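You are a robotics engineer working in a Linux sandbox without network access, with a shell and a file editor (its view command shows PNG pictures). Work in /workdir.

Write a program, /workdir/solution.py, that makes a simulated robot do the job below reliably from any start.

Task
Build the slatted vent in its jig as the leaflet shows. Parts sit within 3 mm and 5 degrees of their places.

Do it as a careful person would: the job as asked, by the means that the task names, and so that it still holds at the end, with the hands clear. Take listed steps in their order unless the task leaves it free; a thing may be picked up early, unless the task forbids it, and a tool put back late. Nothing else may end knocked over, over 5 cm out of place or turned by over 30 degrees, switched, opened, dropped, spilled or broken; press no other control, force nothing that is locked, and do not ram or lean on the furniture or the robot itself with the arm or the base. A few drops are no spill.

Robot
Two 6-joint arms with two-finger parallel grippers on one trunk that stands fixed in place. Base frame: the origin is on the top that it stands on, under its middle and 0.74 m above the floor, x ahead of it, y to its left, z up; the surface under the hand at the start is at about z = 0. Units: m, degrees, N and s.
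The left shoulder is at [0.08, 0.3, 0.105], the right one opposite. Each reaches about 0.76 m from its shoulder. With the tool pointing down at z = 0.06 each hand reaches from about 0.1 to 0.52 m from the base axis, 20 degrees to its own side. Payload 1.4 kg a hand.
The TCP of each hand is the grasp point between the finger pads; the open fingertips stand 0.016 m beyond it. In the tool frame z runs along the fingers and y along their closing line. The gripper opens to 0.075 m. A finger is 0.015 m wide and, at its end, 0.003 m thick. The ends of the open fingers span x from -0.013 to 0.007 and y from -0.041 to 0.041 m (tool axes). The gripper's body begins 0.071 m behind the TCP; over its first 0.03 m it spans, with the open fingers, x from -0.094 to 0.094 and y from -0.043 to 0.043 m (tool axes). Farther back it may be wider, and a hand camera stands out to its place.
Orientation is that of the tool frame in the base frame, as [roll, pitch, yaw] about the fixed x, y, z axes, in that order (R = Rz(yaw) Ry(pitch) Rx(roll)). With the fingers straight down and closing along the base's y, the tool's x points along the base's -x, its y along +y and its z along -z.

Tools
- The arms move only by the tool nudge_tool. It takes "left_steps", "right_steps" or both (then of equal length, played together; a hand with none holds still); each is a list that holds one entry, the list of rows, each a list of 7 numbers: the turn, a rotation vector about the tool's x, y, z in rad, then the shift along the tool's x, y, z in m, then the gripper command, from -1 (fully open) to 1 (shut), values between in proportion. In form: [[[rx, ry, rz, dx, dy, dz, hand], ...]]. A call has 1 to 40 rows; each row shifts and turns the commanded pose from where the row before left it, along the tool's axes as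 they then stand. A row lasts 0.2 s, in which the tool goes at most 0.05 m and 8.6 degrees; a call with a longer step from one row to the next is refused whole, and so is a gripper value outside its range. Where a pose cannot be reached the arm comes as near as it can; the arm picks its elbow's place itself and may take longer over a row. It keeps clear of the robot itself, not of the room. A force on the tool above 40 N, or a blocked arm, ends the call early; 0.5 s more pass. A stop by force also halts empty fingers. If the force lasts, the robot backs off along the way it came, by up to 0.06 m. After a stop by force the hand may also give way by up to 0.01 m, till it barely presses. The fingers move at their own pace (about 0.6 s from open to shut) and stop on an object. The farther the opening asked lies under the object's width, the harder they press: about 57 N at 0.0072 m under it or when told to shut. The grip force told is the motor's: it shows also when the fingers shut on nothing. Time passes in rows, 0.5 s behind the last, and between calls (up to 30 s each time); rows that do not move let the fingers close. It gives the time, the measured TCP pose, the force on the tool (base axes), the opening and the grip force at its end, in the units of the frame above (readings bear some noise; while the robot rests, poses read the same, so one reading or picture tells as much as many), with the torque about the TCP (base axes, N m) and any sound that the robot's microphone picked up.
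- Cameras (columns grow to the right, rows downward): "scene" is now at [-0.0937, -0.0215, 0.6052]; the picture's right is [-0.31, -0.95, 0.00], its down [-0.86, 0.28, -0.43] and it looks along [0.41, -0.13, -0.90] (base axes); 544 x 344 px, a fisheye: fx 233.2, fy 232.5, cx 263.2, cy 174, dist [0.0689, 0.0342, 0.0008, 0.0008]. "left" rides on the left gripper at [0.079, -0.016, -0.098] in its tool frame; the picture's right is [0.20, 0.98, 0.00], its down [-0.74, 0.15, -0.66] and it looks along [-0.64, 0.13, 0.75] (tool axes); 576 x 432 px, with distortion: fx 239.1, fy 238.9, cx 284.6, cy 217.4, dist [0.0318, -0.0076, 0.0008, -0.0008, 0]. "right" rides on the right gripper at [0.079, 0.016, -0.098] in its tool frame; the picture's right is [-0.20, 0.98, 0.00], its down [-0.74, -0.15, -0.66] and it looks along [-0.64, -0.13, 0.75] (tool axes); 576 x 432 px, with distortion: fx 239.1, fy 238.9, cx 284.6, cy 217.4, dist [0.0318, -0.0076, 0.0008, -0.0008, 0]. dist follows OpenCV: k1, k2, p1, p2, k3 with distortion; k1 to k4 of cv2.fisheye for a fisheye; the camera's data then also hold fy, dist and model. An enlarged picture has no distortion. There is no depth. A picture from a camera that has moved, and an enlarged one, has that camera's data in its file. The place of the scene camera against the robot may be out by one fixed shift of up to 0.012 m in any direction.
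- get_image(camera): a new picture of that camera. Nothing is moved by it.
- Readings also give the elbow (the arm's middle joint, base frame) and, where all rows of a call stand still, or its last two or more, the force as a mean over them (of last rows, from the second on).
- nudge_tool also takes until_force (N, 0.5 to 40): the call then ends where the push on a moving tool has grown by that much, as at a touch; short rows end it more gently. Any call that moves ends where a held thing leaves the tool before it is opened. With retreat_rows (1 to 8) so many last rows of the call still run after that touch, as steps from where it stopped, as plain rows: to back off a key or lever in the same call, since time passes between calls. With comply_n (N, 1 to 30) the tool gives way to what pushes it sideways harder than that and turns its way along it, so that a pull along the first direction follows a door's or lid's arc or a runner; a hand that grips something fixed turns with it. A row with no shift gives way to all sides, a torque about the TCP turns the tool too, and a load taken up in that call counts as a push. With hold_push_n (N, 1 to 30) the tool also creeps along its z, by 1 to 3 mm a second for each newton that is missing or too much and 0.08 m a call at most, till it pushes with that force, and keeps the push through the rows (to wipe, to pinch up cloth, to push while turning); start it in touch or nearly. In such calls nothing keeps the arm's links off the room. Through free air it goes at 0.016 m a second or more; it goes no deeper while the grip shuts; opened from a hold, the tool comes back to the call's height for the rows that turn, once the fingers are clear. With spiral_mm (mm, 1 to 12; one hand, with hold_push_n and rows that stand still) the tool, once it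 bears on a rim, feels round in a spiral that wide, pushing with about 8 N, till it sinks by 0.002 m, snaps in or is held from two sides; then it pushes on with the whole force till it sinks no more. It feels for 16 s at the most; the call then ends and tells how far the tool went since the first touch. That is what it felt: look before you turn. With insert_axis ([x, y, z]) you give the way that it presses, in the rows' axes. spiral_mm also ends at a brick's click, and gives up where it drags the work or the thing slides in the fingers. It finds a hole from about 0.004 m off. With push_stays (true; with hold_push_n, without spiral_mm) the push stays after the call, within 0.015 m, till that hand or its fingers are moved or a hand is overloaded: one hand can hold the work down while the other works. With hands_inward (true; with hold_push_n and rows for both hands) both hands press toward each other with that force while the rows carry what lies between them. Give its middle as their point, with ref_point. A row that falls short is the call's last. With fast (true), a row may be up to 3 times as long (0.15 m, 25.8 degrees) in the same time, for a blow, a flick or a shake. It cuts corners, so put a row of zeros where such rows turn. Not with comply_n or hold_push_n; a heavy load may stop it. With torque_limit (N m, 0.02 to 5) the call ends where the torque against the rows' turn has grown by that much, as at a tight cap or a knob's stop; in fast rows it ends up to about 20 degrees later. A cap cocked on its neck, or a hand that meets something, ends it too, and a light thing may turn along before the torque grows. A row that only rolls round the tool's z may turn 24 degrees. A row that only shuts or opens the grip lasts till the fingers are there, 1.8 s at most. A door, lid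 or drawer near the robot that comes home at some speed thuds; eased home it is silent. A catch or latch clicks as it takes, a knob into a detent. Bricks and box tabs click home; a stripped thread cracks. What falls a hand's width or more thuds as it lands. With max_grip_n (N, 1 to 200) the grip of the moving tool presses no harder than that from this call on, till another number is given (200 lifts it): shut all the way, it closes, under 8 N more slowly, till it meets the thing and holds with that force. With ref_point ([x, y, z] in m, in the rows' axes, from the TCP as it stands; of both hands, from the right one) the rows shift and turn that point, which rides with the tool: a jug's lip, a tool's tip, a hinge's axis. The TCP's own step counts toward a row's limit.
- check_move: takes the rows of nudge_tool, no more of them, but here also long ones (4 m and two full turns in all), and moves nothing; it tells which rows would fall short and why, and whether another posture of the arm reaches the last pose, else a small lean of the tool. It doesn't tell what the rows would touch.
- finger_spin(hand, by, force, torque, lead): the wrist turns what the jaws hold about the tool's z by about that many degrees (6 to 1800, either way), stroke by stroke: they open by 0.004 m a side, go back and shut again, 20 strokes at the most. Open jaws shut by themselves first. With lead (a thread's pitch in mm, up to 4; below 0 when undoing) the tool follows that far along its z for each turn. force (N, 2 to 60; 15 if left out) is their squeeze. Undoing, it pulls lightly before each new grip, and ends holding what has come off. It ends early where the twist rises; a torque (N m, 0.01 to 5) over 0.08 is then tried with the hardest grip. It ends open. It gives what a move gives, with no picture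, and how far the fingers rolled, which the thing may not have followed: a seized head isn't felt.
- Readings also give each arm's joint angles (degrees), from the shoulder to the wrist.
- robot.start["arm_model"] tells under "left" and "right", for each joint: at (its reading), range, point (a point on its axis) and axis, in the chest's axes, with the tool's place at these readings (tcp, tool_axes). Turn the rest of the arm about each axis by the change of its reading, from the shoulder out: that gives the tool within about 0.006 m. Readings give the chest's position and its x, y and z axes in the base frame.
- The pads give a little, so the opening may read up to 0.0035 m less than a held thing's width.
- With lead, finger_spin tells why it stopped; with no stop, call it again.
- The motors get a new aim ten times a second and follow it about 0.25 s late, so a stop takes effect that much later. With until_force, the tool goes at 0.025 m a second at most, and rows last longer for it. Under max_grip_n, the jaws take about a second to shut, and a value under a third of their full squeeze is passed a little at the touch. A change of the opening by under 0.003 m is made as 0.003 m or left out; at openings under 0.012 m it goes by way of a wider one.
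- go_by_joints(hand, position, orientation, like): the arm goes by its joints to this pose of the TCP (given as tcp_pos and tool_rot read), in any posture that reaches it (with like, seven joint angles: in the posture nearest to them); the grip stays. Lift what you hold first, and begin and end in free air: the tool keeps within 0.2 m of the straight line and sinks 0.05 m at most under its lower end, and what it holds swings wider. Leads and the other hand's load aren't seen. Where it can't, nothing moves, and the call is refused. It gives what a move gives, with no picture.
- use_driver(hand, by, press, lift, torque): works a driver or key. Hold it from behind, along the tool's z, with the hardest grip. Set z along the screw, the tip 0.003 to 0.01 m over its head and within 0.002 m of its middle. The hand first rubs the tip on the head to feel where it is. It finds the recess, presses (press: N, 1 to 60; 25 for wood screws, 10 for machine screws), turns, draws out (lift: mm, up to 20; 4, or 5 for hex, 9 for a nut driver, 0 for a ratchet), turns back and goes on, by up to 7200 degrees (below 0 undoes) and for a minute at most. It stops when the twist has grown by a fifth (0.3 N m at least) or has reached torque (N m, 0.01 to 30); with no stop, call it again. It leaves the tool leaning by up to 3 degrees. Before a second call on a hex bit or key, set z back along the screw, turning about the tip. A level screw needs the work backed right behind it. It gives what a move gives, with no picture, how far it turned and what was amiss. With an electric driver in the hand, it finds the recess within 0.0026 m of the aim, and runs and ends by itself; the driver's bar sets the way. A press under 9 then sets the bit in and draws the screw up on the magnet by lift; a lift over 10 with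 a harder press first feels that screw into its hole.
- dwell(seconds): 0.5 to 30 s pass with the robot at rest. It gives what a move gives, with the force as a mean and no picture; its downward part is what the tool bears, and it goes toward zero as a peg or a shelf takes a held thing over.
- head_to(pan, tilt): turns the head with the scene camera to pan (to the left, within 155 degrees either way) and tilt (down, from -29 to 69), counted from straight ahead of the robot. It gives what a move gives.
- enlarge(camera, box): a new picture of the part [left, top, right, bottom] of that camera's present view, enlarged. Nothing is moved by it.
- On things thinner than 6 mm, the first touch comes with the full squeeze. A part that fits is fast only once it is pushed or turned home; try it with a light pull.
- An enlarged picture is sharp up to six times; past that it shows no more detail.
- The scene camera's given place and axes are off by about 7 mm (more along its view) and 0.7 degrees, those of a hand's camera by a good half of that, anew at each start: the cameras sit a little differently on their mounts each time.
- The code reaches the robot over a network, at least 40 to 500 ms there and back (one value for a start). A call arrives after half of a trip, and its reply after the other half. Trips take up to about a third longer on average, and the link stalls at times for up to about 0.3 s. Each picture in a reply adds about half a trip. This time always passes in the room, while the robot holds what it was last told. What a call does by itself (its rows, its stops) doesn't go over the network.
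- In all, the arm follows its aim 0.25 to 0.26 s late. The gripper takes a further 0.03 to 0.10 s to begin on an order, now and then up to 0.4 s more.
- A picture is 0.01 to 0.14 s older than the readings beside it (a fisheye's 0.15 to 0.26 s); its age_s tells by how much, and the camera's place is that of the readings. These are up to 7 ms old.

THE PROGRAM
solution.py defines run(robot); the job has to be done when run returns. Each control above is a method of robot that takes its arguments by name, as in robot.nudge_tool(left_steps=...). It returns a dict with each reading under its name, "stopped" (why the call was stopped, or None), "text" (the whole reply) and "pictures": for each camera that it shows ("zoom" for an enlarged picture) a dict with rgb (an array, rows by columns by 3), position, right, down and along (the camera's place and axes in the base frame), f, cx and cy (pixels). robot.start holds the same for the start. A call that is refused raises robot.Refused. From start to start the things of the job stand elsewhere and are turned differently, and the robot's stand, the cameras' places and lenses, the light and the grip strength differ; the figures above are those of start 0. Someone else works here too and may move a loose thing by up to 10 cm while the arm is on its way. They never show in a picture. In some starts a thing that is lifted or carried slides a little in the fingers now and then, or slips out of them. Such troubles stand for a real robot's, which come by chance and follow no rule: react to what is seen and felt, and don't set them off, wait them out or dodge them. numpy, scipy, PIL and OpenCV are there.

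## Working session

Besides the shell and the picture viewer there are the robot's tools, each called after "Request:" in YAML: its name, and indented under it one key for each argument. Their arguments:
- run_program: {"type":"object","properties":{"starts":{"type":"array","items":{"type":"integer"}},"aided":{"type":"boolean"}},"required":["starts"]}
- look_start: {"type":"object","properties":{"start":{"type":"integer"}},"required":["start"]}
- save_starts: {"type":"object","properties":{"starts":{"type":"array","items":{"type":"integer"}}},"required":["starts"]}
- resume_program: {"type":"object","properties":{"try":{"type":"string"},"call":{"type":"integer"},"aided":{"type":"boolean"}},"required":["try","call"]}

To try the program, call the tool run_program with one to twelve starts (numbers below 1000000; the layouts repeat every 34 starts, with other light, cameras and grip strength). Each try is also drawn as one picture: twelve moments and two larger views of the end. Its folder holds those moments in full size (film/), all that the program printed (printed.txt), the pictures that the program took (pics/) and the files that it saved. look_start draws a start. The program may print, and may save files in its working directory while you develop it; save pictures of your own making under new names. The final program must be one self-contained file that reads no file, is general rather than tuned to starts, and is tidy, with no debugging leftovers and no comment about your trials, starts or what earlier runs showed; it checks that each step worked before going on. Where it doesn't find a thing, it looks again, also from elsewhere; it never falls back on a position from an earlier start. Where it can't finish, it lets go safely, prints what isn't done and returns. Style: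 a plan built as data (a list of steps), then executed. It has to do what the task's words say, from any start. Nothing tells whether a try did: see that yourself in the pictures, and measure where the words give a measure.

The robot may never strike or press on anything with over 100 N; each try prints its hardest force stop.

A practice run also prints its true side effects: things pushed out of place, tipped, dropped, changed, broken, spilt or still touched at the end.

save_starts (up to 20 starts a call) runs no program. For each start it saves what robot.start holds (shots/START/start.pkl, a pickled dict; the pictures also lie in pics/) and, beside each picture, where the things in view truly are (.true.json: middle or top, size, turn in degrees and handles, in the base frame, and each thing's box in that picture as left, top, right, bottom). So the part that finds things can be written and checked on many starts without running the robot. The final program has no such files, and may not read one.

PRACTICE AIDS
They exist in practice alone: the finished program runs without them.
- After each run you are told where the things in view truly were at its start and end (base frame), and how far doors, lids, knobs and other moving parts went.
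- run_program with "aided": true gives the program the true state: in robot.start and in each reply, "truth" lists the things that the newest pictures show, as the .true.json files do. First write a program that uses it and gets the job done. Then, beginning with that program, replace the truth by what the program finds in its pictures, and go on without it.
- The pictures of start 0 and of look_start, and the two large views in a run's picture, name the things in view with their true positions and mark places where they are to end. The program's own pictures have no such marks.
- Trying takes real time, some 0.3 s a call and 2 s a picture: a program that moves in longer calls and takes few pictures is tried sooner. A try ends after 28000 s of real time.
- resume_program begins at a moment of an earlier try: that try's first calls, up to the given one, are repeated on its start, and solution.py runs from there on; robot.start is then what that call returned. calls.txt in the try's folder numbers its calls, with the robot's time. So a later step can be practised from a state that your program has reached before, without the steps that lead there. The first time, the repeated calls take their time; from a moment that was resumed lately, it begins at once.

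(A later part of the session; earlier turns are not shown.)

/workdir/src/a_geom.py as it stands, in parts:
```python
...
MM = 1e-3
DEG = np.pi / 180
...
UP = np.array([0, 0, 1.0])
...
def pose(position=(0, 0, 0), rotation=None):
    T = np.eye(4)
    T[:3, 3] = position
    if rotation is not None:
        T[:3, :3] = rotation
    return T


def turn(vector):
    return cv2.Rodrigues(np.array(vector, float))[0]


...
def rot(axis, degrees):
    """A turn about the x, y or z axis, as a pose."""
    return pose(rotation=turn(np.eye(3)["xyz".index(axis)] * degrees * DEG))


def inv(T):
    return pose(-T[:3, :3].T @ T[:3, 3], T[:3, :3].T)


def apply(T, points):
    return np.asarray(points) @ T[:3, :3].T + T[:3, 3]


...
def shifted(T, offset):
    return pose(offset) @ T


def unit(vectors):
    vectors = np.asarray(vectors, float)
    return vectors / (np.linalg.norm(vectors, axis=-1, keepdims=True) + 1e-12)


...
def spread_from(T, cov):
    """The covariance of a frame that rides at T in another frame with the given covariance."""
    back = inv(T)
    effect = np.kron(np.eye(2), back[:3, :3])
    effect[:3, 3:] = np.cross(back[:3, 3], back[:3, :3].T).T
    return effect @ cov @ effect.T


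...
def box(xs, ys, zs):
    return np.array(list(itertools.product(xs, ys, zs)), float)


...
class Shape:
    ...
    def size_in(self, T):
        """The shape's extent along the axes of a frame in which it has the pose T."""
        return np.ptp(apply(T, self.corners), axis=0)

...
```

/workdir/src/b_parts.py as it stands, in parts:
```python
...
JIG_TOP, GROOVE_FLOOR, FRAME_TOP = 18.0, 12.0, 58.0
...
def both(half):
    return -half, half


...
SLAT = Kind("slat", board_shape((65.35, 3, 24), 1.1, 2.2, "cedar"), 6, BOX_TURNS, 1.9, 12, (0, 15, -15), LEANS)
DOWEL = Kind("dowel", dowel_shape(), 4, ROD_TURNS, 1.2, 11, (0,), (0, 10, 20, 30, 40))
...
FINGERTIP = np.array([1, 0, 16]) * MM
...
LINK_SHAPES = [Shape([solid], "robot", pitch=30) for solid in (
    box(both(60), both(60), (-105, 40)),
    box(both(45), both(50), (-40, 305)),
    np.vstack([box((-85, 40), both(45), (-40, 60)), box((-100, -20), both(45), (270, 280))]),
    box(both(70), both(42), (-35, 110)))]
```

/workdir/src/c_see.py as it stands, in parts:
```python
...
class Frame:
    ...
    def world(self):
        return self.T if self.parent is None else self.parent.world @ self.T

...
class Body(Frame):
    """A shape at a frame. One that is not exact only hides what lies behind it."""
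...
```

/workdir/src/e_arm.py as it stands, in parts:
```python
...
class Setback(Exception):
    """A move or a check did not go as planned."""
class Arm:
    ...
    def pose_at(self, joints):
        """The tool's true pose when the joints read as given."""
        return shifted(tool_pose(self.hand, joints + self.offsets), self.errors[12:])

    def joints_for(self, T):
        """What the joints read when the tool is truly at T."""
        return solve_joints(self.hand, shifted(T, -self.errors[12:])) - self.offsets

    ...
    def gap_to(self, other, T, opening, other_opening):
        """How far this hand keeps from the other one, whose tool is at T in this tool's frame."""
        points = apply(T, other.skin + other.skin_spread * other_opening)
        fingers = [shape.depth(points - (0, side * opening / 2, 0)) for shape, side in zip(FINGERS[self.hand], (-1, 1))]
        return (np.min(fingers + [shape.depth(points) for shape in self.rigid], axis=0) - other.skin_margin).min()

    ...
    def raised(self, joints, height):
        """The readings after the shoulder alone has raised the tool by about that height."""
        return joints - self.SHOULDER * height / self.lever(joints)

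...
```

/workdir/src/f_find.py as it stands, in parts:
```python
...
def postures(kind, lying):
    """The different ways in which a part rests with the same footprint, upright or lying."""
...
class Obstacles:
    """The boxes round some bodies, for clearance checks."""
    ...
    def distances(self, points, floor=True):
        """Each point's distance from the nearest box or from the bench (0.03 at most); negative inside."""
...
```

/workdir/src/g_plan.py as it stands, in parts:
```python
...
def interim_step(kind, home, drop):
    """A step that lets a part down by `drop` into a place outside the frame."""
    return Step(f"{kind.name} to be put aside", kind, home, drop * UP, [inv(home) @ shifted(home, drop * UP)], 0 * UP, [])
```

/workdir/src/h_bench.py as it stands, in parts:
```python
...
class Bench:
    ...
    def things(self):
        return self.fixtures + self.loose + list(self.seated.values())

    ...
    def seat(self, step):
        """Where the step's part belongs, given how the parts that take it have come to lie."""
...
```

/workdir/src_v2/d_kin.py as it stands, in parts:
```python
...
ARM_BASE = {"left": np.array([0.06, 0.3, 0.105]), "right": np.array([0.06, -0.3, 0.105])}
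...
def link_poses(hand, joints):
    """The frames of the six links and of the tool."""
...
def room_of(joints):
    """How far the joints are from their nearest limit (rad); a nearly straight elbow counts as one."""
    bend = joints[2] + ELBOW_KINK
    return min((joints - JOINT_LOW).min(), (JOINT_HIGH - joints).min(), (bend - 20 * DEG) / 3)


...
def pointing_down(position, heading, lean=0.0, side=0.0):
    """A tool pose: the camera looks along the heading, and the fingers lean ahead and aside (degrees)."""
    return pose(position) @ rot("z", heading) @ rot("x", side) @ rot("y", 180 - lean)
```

```bash
cd /workdir; cat > src/i_grip.py <<'EOF'


# ---------------------------------------------------------------- holds

# A hold gives the tool's pose in the part's frame, and the part's equal turns with which it may be used.
# A stand is how an arm takes or gives up a hold at one place: with which of those turns, with what tilt
# and opening of the hand, and how far short of home.
Hold = namedtuple("Hold", "cost tool twins")
Stand = namedtuple("Stand", "cost arm hold twin tilt opening short")
LIFT = 0.075
TILTS = (0, 4, -4, 8, -8, 12, -12)


def cheapest(options, count=None):
    return sorted(filter(None, options), key=lambda option: option.cost)[:count]


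def width_in(kind, tool):
    """How wide a part is between the fingers of a tool at this pose in the part's frame."""
    return kind.shape.size_in(inv(tool))[1]


def all_postures(kind):
    return postures(kind, False) + postures(kind, True)


def posture_of(part):
    """The part's pose in the nearest level frame; of its equal turns, the part is given the one that fits."""
    twin, posture = max(itertools.product(part.kind.twins, all_postures(part.kind)),
                        key=lambda pair: round((part.world @ pair[0] @ inv(pair[1]))[2, 2], 4))
    part.T, part.cov = part.T @ twin, spread_from(twin, part.cov)
    return posture


def upright_twins(kind):
    return [twin for twin in kind.twins if twin[2, 2] > 0.9]


def hold_from_above(top, depth, offset, heading, lean):
    height = top - depth + 5.6 * MM * abs(np.sin(lean * DEG))
    return pointing_down((offset, 0, height), heading, lean) @ pose(-FINGERTIP)


def holds(kind):
    """The holds in which a part can be seated: upright, by its faces."""
    twins = upright_twins(kind)
    return cheapest(Hold(abs(offset) / 25 + abs(lean) / 20,
                         hold_from_above(kind.shape.high[2], kind.grip_depth * MM, offset * MM, heading, lean), twins)
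                    for offset, lean, heading in itertools.product(kind.grip_offsets, kind.leans, (0, 180)[:3 - min(len(twins), 2)]))


def resting_holds(part):
    """The holds of a part from above, however it rests."""
    posture = posture_of(part)
    length, _, height = part.shape.size_in(posture)
    depth, reach = min(height - 2.4 * MM, 16 * MM), min(length / 2 - 7 * MM, 0.1)
    return cheapest(Hold(abs(share) * reach / 0.06 + abs(lean) / 20,
                         inv(posture) @ hold_from_above(height / 2, depth, share * reach, heading, lean), [pose()])
                    for share, lean, heading in itertools.product(np.linspace(-0.9, 0.9, 7), (0, 15, -15, 30), (0, 180)))


def tilted(tool, degrees):
    """The tool, tipped to one side about its fingertips."""
    return tool @ pose(FINGERTIP) @ rot("x", degrees) @ pose(-FINGERTIP)


def drawn_back(tool, distance):
    return tool @ pose((0, 0, -distance))


def reach_cost(arm, tool):
    room = room_of(arm.joints_for(tool)) / DEG
    return np.inf if room < 2.5 else max(0.0, 10 - room) / 5


def clearance_cost(clearance):
    return np.inf if clearance < 0 else max(0.0, 1 - clearance / (4 * MM))


def sight_cost(arm, tool, height, obstacles):
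    """The cost of things that hide from the hand's camera the point that much above the fingertips."""
    ray = np.linspace(apply(tool, FINGERTIP) + height * UP, (tool @ arm.camera.T)[:3, 3], 20)
    return 1.5 * (obstacles.distances(ray).min() < 0)


def lifted(arm, tool, height, opening, obstacles):
    """Readings that hold the tool that much higher, or None. Where it must, the hand leans outward."""
    least = min(room_of(arm.joints_for(tool)), 6 * DEG) - DEG
    for share in (0, 0.2, 0.4, 0.6, 0.8, 1):
        straight = arm.joints_for(shifted(tool, (0, 0, (1 - share) * height)))
        joints = arm.raised(straight, share * height)
        if room_of(straight) >= least and arm.clearance(joints, opening, obstacles) >= 0:
            return joints
    return None


# ---------------------------------------------------------------- ways

# A way brings a part to its seat, or nearer to it. Its legs are done in turn.
Way = namedtuple("Way", "cost legs")
Pick = namedtuple("Pick", "part stand")
Seat = namedtuple("Seat", "step stand")
HandOver = namedtuple("HandOver", "place giver stand")
Push = namedtuple("Push", "part stand shift")
NO_WAY = Way(9.0, [])


class Planner:
    """Chooses the part, the hands and the holds for a step, and the routes through the air."""

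    TUCKED = np.array([0, -10, 85, 82, 0, 0]) * DEG
    RUN_UP = 0.06
    RAKE = 0.045

    def __init__(self, bench):
        self.bench = bench
        self.failed = []

    def obstacles(self, without=None):
        return Obstacles([thing for thing in self.bench.things() if thing is not without])

    def distrust(self, way):
        """Makes the holds of a way that has failed less welcome."""
        self.failed += [leg.stand for leg in way.legs[:1]]

    def _doubt(self, arm, hold):
        return 0.7 * sum(stand.arm is arm and np.allclose(stand.hold.tool, hold.tool) for stand in self.failed)

    def way_for(self, step):
        """What to do next for a step. A part that has fallen is dealt with before the others of its kind."""
        for arm in self.bench.arms:
            if arm.held:
                hold = Hold(0, inv(arm.held.T), upright_twins(arm.held.kind))
                give = arm.held.kind is step.kind and self.stand_in_seat(arm, step, hold, self.obstacles(), 5)
                return Way(give.cost, [Seat(step, give)]) if give else self.way_to_rest(arm)
        if step.name in self.bench.seated:
            return self.way_to_press(step)
        parts = [part for part in self.bench.loose if part.kind is step.kind]
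        for group in ([part for part in parts if part.is_adrift], [part for part in parts if not part.is_adrift]):
            upright = [part for part in group if posture_of(part)[2, 2] > 0.9]
            way = self.straight_way(step, upright)
            if way.cost > 4:
                way = self.way_by_spot(step, upright, way.cost - 2 if way.legs else way.cost) or way
            if not way.legs:
                way = self.way_by_both_hands(step, group) or way
            if way.cost > 5:
                way = self.way_to_rake(group) or way
            if way.legs:
                return way
        raise Setback(f"no hand can bring the {step.name} to its place")

    # -- stands

    def stand_at(self, arm, kind, T, hold, obstacles, budget, tilts=TILTS):
        """The best stand for this hold of a part that rests at T, or None."""
        best, base = None, hold.cost + self._doubt(arm, hold)
        for stand in cheapest(Stand(base + abs(tilt) / 4 + reach_cost(arm, tilted(T @ twin @ hold.tool, tilt)),
                                    arm, hold, twin, tilt, None, 0)
                              for twin, tilt in itertools.product(hold.twins, tilts) if base + abs(tilt) / 4 < budget):
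            if stand.cost >= budget:
                break
            tool = tilted(T @ stand.twin @ hold.tool, stand.tilt)
            joints, sight = arm.joints_for(tool), sight_cost(arm, tool, 0.028, obstacles)
            for spare, extra in ((20 * MM, 0), (13 * MM, 0.3)):
                opening = width_in(kind, hold.tool) + spare
                cost = stand.cost + sight + extra + clearance_cost(
                    min(arm.clearance(arm.raised(joints, height), opening, obstacles) for height in (0, 0.015, 0.03)))
                if cost < budget and lifted(arm, tool, LIFT, opening, obstacles) is not None:
                    best, budget = stand._replace(cost=cost, opening=opening), cost
        return best

    def stand_in_seat(self, arm, step, hold, obstacles, budget):
        """The best stand for bringing the step's part to its seat in this hold, or None."""
        home, way_out = self.bench.seat(step), self.bench.way_out(step)
        opening = max(width_in(step.kind, hold.tool) + 10 * MM, 14 * MM)
        best = None
        for twin in hold.twins if hold.cost < budget else []:
            tool = home @ twin @ hold.tool
            entry = home @ step.way_in[0] @ twin @ hold.tool
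            reach = hold.cost + max(reach_cost(arm, tool), reach_cost(arm, shifted(entry, (0, 0, 0.01))))
            for short in np.arange(0, 0.6 * np.linalg.norm(way_out), 2 * MM):
                if reach + short / 0.01 >= budget:
                    break
                joints = arm.joints_for(shifted(tool, unit(way_out) * short))
                cost = reach + short / 0.01 + clearance_cost(arm.clearance(joints, opening, obstacles) + MM)
                if cost < budget and lifted(arm, entry, LIFT / 2, opening, obstacles) is not None:
                    best, budget = Stand(cost, arm, hold, twin, 0, opening, short), cost
        return best

    def stand_to_touch(self, part, points, obstacles):
        """The best stand for leading the shut fingertips through these points, or None."""
        options = [(abs(lean) / 20 + abs(side) / 20, arm,
                    [pointing_down(point, heading, lean, side) @ pose(-FINGERTIP) for point in points])
                   for arm, heading, lean, side in itertools.product(self.bench.arms, range(0, 360, 15), (0, 15, -15, 30, 40),
                                                                     (0, 15, -15, 30, -30, 40, -40))]
        best, budget = None, 6
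        for cost, arm, tools in sorted(options, key=lambda option: option[0]):
            if cost < budget:
                cost += reach_cost(arm, tools[0]) + reach_cost(arm, tools[-1])
            if cost < budget:
                cost += clearance_cost(min([arm.clearance(arm.joints_for(tools[0]), 0, self.obstacles())]
                                           + [arm.clearance(arm.joints_for(tool), 0, obstacles) for tool in tools[1:]]))
            if cost < budget and lifted(arm, tools[0], LIFT, 0, obstacles) is not None:
                best, budget = Stand(cost, arm, Hold(0, inv(part.world) @ tools[0], []), pose(), 0, 0, 0), cost
        return best

    def _takes(self, part, choice, count):
        """For each arm, the best few stands for taking a part where it rests."""
        obstacles, tilts = self.obstacles(), TILTS if part.parent is None else (0,)
        return [stand for arm in self.bench.arms for stand in cheapest(
            (self.stand_at(arm, part.kind, part.world, hold, obstacles, 6, tilts) for hold in choice), count)]

    # -- ways with one hand

    def straight_way(self, step, parts):
        """Takes one of the parts straight to the step's seat."""
        best = NO_WAY
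        for part in parts:
            obstacles, others = self.obstacles(), self.obstacles(without=part)
            for hold, arm in itertools.product(holds(step.kind), self.bench.arms):
                change = 0.4 * arm.is_parked - hold.cost
                take = self.stand_at(arm, step.kind, part.world, hold, obstacles, best.cost - 0.4 * arm.is_parked,
                                     TILTS if part.parent is None else (0,))
                give = take and self.stand_in_seat(arm, step, hold, others, best.cost - take.cost - change)
                if give:
                    best = Way(take.cost + give.cost + change, [Pick(part, take), Seat(step, give)])
        return best

    def _spots(self, part, posture):
        """Poses for the part on the bench or on the empty middle of the jig, with their distances, the nearest first."""
        jig, (length, width, height), found = self.bench.jig.T, part.shape.size_in(posture), []
        on_jig = jig @ pose((0, 0, JIG_TOP * MM))
        on_bench = [pose((x, jig[1, 3] + y, 0)) for x in np.arange(0.13, 0.52, 0.025) for y in np.arange(-0.5, 0.55, 0.05)]
        arms = [Body("arm", LINK_SHAPES[0], pose(base)) for base in ARM_BASE.values()]
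        around = Obstacles([thing for thing in self.bench.things() if thing is not part] + arms)
        outline = box(np.linspace(*both(length / 2), 24), both(width / 2), [0])
        for place, yaw in itertools.product([on_jig] + on_bench, range(0, 360, 15)):
            T = place @ rot("z", yaw)
            if around.distances(apply(T, outline) + UP * (0.016 if place is on_jig else 0.003), floor=False).min() > 0.015:
                found.append((np.linalg.norm(T[:2, 3] - (jig[:2, 3] + part.world[:2, 3]) / 2), shifted(T, UP * height / 2) @ posture))
        return sorted(found, key=lambda entry: entry[0])

    def _putting_down(self, kind, T, drop=6 * MM):
        return interim_step(kind, inv(self.bench.jig.T) @ T, drop)

    def way_by_spot(self, step, parts, budget):
        """Sets a part down where a second hold can take it to the seat; or None."""
        kind, best = step.kind, None
        for part in parts if kind not in (SLAT, DOWEL) else []:
            others = self.obstacles(without=part)
            lasts = cheapest((self.stand_in_seat(arm, step, hold, others, 3)
                              for hold, arm in itertools.product(holds(kind)[:16], self.bench.arms)), 3)
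            takes = cheapest(self._takes(part, holds(kind), 4), 4)
            for distance, T in self._spots(part, pose()) if takes and lasts else []:
                for take, last in itertools.product(takes, lasts):
                    cost = 0.3 * take.cost - take.hold.cost + last.cost - last.hold.cost + 3 * distance + 0.3 * (take.arm is not last.arm)
                    give = self.stand_at(take.arm, kind, T, take.hold, others, budget - cost - last.hold.cost, (0,))
                    again = give and self.stand_at(last.arm, kind, T, last.hold, others, budget - cost - give.cost, (0,))
                    if again:
                        budget = cost + give.cost + again.cost
                        best = Way(max(budget, take.cost), [Pick(part, take), Seat(self._putting_down(kind, T), give)])
        return best

    def way_to_rest(self, arm):
        """Puts what an arm holds into a free place of its holder, or on a free spot."""
        part, obstacles, hold = arm.held, self.obstacles(), Hold(0, inv(arm.held.T), [pose()])
        posture = min(all_postures(part.kind), key=lambda posture: (posture @ hold.tool)[2, 2])
        steps = [self._putting_down(part.kind, T) for _, T in self._spots(part, posture)]
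        if posture[2, 2] > 0.9:
            steps = [self._putting_down(part.kind, T, 12 * MM) for T in self.bench.free_places(part.kind)] or steps
            hold = hold._replace(twins=upright_twins(part.kind))
        for budget, step in itertools.product((1.2, 6), steps):
            give = self.stand_in_seat(arm, step, hold, obstacles, budget)
            if give:
                return Way(give.cost, [Seat(step, give)])
        raise Setback(f"there is no place to put the {part.name} down")

    def way_to_press(self, step):
        """Presses on a seated part where it stands out most."""
        part, axis = self.bench.seated[step.name], unit(self.bench.way_out(step))
        along = part.world[:3, 0] * np.sign(part.world[:3, 0] @ axis)
        top = part.world[:3, 3] + axis * part.shape.high[2]
        for share in (0.6, 0.4, 0):
            point = top + along * share * (part.shape.high[0] - 5 * MM) + 5 * MM * UP
            stand = self.stand_to_touch(part, [point, point - axis * part.stand_out], self.obstacles(without=part))
            if stand:
                shift = self.bench.jig.T[:3, :3] @ step.nestle - axis * (part.stand_out + 4 * MM) - 5 * MM * UP
                return Way(stand.cost, [Push(part, stand, shift)])
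        raise Setback(f"no hand can press the {step.name} home")

    def way_to_rake(self, parts):
        """Pushes a part that is hard to take over the bench, to where it is easier; or None."""
        def ease(part):
            choice = holds(part.kind) if posture_of(part)[2, 2] > 0.9 else resting_holds(part)
            return min((take.cost for take in self._takes(part, choice, 1)), default=NO_WAY.cost)

        options = []
        for part in parts:
            now, posture, T, others = ease(part), posture_of(part), part.T, self.obstacles(without=part)
            rest, size = part.world @ inv(posture), part.shape.size_in(posture)
            for axis, sign in itertools.product((1, 0), (-1, 1)) if part.parent is None and now > 2 else []:
                way = unit(rest[:3, axis] * (sign, sign, 0))
                swept = np.vstack([apply(part.world, part.shape.points[::5]) + way * self.RAKE * share for share in (0.5, 1.1)])
                if others.distances(swept + 3 * MM * UP, floor=False).min() < 0:
                    continue
                part.T = shifted(T, way * self.RAKE)
                after, part.T = ease(part), T
                for gap in (0.012, 0.018) if after < now - 1 else []:
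                    start = rest[:3, 3] - way * (size[axis] / 2 + gap) + UP * (6 * MM - size[2] / 2)
                    shift = way * (gap + self.RAKE)
                    stand = self.stand_to_touch(part, [start, start + shift / 2, start + shift], others)
                    options.append(stand and Way(after + stand.cost / 2, [Push(part, stand, shift)]))
        return next(iter(cheapest(options)), None)

    # -- ways with both hands

    def way_by_both_hands(self, step, parts):
        """Takes a part as it lies and passes it to the other hand, in a hold fit for the seat; or None."""
        kind, options = step.kind, []
        for part in parts:
            others = self.obstacles(without=part)
            lasts = [self.stand_in_seat(arm, step, hold, others, 4) or Stand(hold.cost + 3, arm, hold, pose(), 0, 0, 0)
                     for hold, arm in itertools.product(holds(kind)[:24], self.bench.arms)]
            options += [Way(take.cost + last.cost, [Pick(part, take), last])
                        for take, last in itertools.product(self._takes(part, resting_holds(part), 24), lasts)
                        if take.arm is not last.arm]
        for cost, (pick, last) in cheapest(options, 600):
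            for twin in kind.twins[::1 + len(kind.twins) // 24]:
                stand = last._replace(twin=twin, opening=width_in(kind, last.hold.tool) + 22 * MM)
                place = self._meeting_place(kind, pick.stand, stand) if self._hands_fit(pick.stand, stand) else None
                if place is not None:
                    return Way(pick.stand.cost, [pick, HandOver(place, pick.stand.arm, stand)])
        return None

    def _hands_fit(self, first, second):
        """Whether two hands keep clear of each other while one comes up to a part and the other leaves it."""
        for away, near in ((0, 0), (0, 0.02), (0.02, 0), (0, 0.045), (0.045, 0)):
            T = inv(drawn_back(first.hold.tool, away)) @ drawn_back(second.twin @ second.hold.tool, near)
            if (first.arm.gap_to(second.arm, T, first.opening, second.opening) < 6 * MM
                    or second.arm.gap_to(first.arm, inv(T), second.opening, first.opening) < 6 * MM):
                return False
        return True

    def _meeting_place(self, kind, *stands):
        """A pose of the part in the air at which both hands, each from its own side, reach it with ease; or None."""
        obstacles, options = self.obstacles(), []
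        for yaw, pitch, roll in itertools.product(range(0, 360, 30), range(-60, 61, 30), range(0, 360, 15)):
            R = rot("z", yaw) @ rot("y", pitch) @ rot("x", roll)
            tools = [(stand.arm, R @ stand.twin @ stand.hold.tool) for stand in stands]
            if all(tool[2, 2] < 0.1 and tool[1, 2] * ARM_BASE[arm.hand][1] < 0 for arm, tool in tools):
                for place in ((0.26, 0, 0.2), (0.34, 0, 0.17)):
                    ends = [(arm, arm.joints_for(drawn_back(shifted(tool, place), back)))
                            for arm, tool in tools for back in (0, self.RUN_UP)]
                    options.append((min(room_of(joints) for _, joints in ends), shifted(R, place), ends))
        for room, T, ends in sorted(options, key=lambda option: -option[0]):
            if (room > 8 * DEG and obstacles.distances(apply(T, kind.shape.points[::5])).min() > 0.02
                    and all(arm.clearance(joints, 0.06, obstacles) > 0.012 for arm, joints in ends)):
                return T
        return None

    # -- routes

    def route(self, arm, goal):
        """Readings that lead clear of everything to the goal."""
        other = [body for each in self.bench.arms if each is not arm for body in each.bodies + [each.held] if body]
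        obstacles = Obstacles(self.bench.things() + other)
        load = apply(arm.held.T, arm.held.shape.points[::5]) if arm.held else None

        def clearance(joints):
            gap = arm.clearance(joints, arm.opening, obstacles)
            if load is not None:
                points = apply(arm.pose_at(joints), load)
                own = [Body("link", shape, T) for shape, T in zip(LINK_SHAPES[:2], link_poses(arm.hand, joints))]
                gap = min(gap, obstacles.distances(points).min() - 3 * MM, Obstacles(own).distances(points).min() - 5 * MM)
            return gap

        def tucked(joints, share):
            return joints + share * (self.TUCKED - joints) * [0, 1, 1, 1, 1, 0]

        ends = [arm.joints, goal]
        needs = [(arm.pose_at(joints)[:3, 3], clearance(joints)) for joints in ends]
        best = (-np.inf, None)
        for first, last in sorted(itertools.product((0, 0.15, 0.35, 0.6, 1), repeat=2), key=sum):
            path = [arm.joints, tucked(arm.joints, first), tucked(goal, last), goal]
            worst = 0.0
            for a, b in zip(path, path[1:]):
                for joints in np.linspace(a, b, int(np.abs(b - a).max() / (2.5 * DEG)) + 2)[1:]:
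                    place = arm.pose_at(joints)[:3, 3]
                    need = min(0.015, *(gap - 2 * MM + 0.2 * np.linalg.norm(place - end) for end, gap in needs))
                    worst = min(worst, clearance(joints) - need)
                    if worst < best[0]:
                        break
            if worst > best[0]:
                best = (worst, path[1:])
            if worst == 0:
                break
        if best[0] < -8 * MM:
            raise Setback(f"the {arm.hand} arm has no clear way")
        return best[1]
EOF
grep -h "SEATED" runs/018*/log.txt | awk '{for(i=1;i<=NF;i++) if($i=="out") print $(i-1), $(i+1)}' | sed 's/^[0-9] /slat /' | sort -k1,1 -k2,2n | awk '{a[$1]=a[$1]" "$2} END{for(k in a) print k":"a[k]}'
```

```text
slat: -0.3 -0.1 -0.1 -0.1 -0.1 -0.1 -0.0 -0.0 -0.0 -0.0 0.0 0.0 0.1 0.1 0.1 0.1 0.1 0.1 0.1 0.1 0.1 0.1 0.1 0.2 0.2 0.2 0.2 0.2 0.3 0.3 0.3 0.3 0.3 0.3 0.4 0.4 0.4 0.4 0.4 0.6 0.6 0.6 0.7 0.7 0.7 0.7 0.8 0.8 0.8 0.8 0.9 1.1 1.1 1.2
facing: -0.9 -0.6 -0.5 -0.3 -0.2 -0.1 -0.1 0.1 0.1 0.1 0.2 0.2 0.3 0.3
dowel: -1.4 -1.3 -1.1 -0.8 -0.3 -0.3 -0.3 -0.3 -0.2 -0.2 -0.2 -0.0 0.0 0.2 0.2 0.3 0.3 0.3 0.3 0.3 0.5 0.5 0.6 0.7
board: -0.3 -0.2 -0.2 -0.2 -0.1 -0.0 -0.0 0.0 0.1 0.2 0.3 0.4 0.4 0.5 0.8 0.9 0.9 1.4 1.6
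jamb: -0.0 -0.0 0.1 0.2 0.2 0.2 0.2 0.3 0.3 0.4 0.4 0.4 0.5 0.5 0.5 0.6 0.6 0.7 0.7 0.7 0.7 0.8
```

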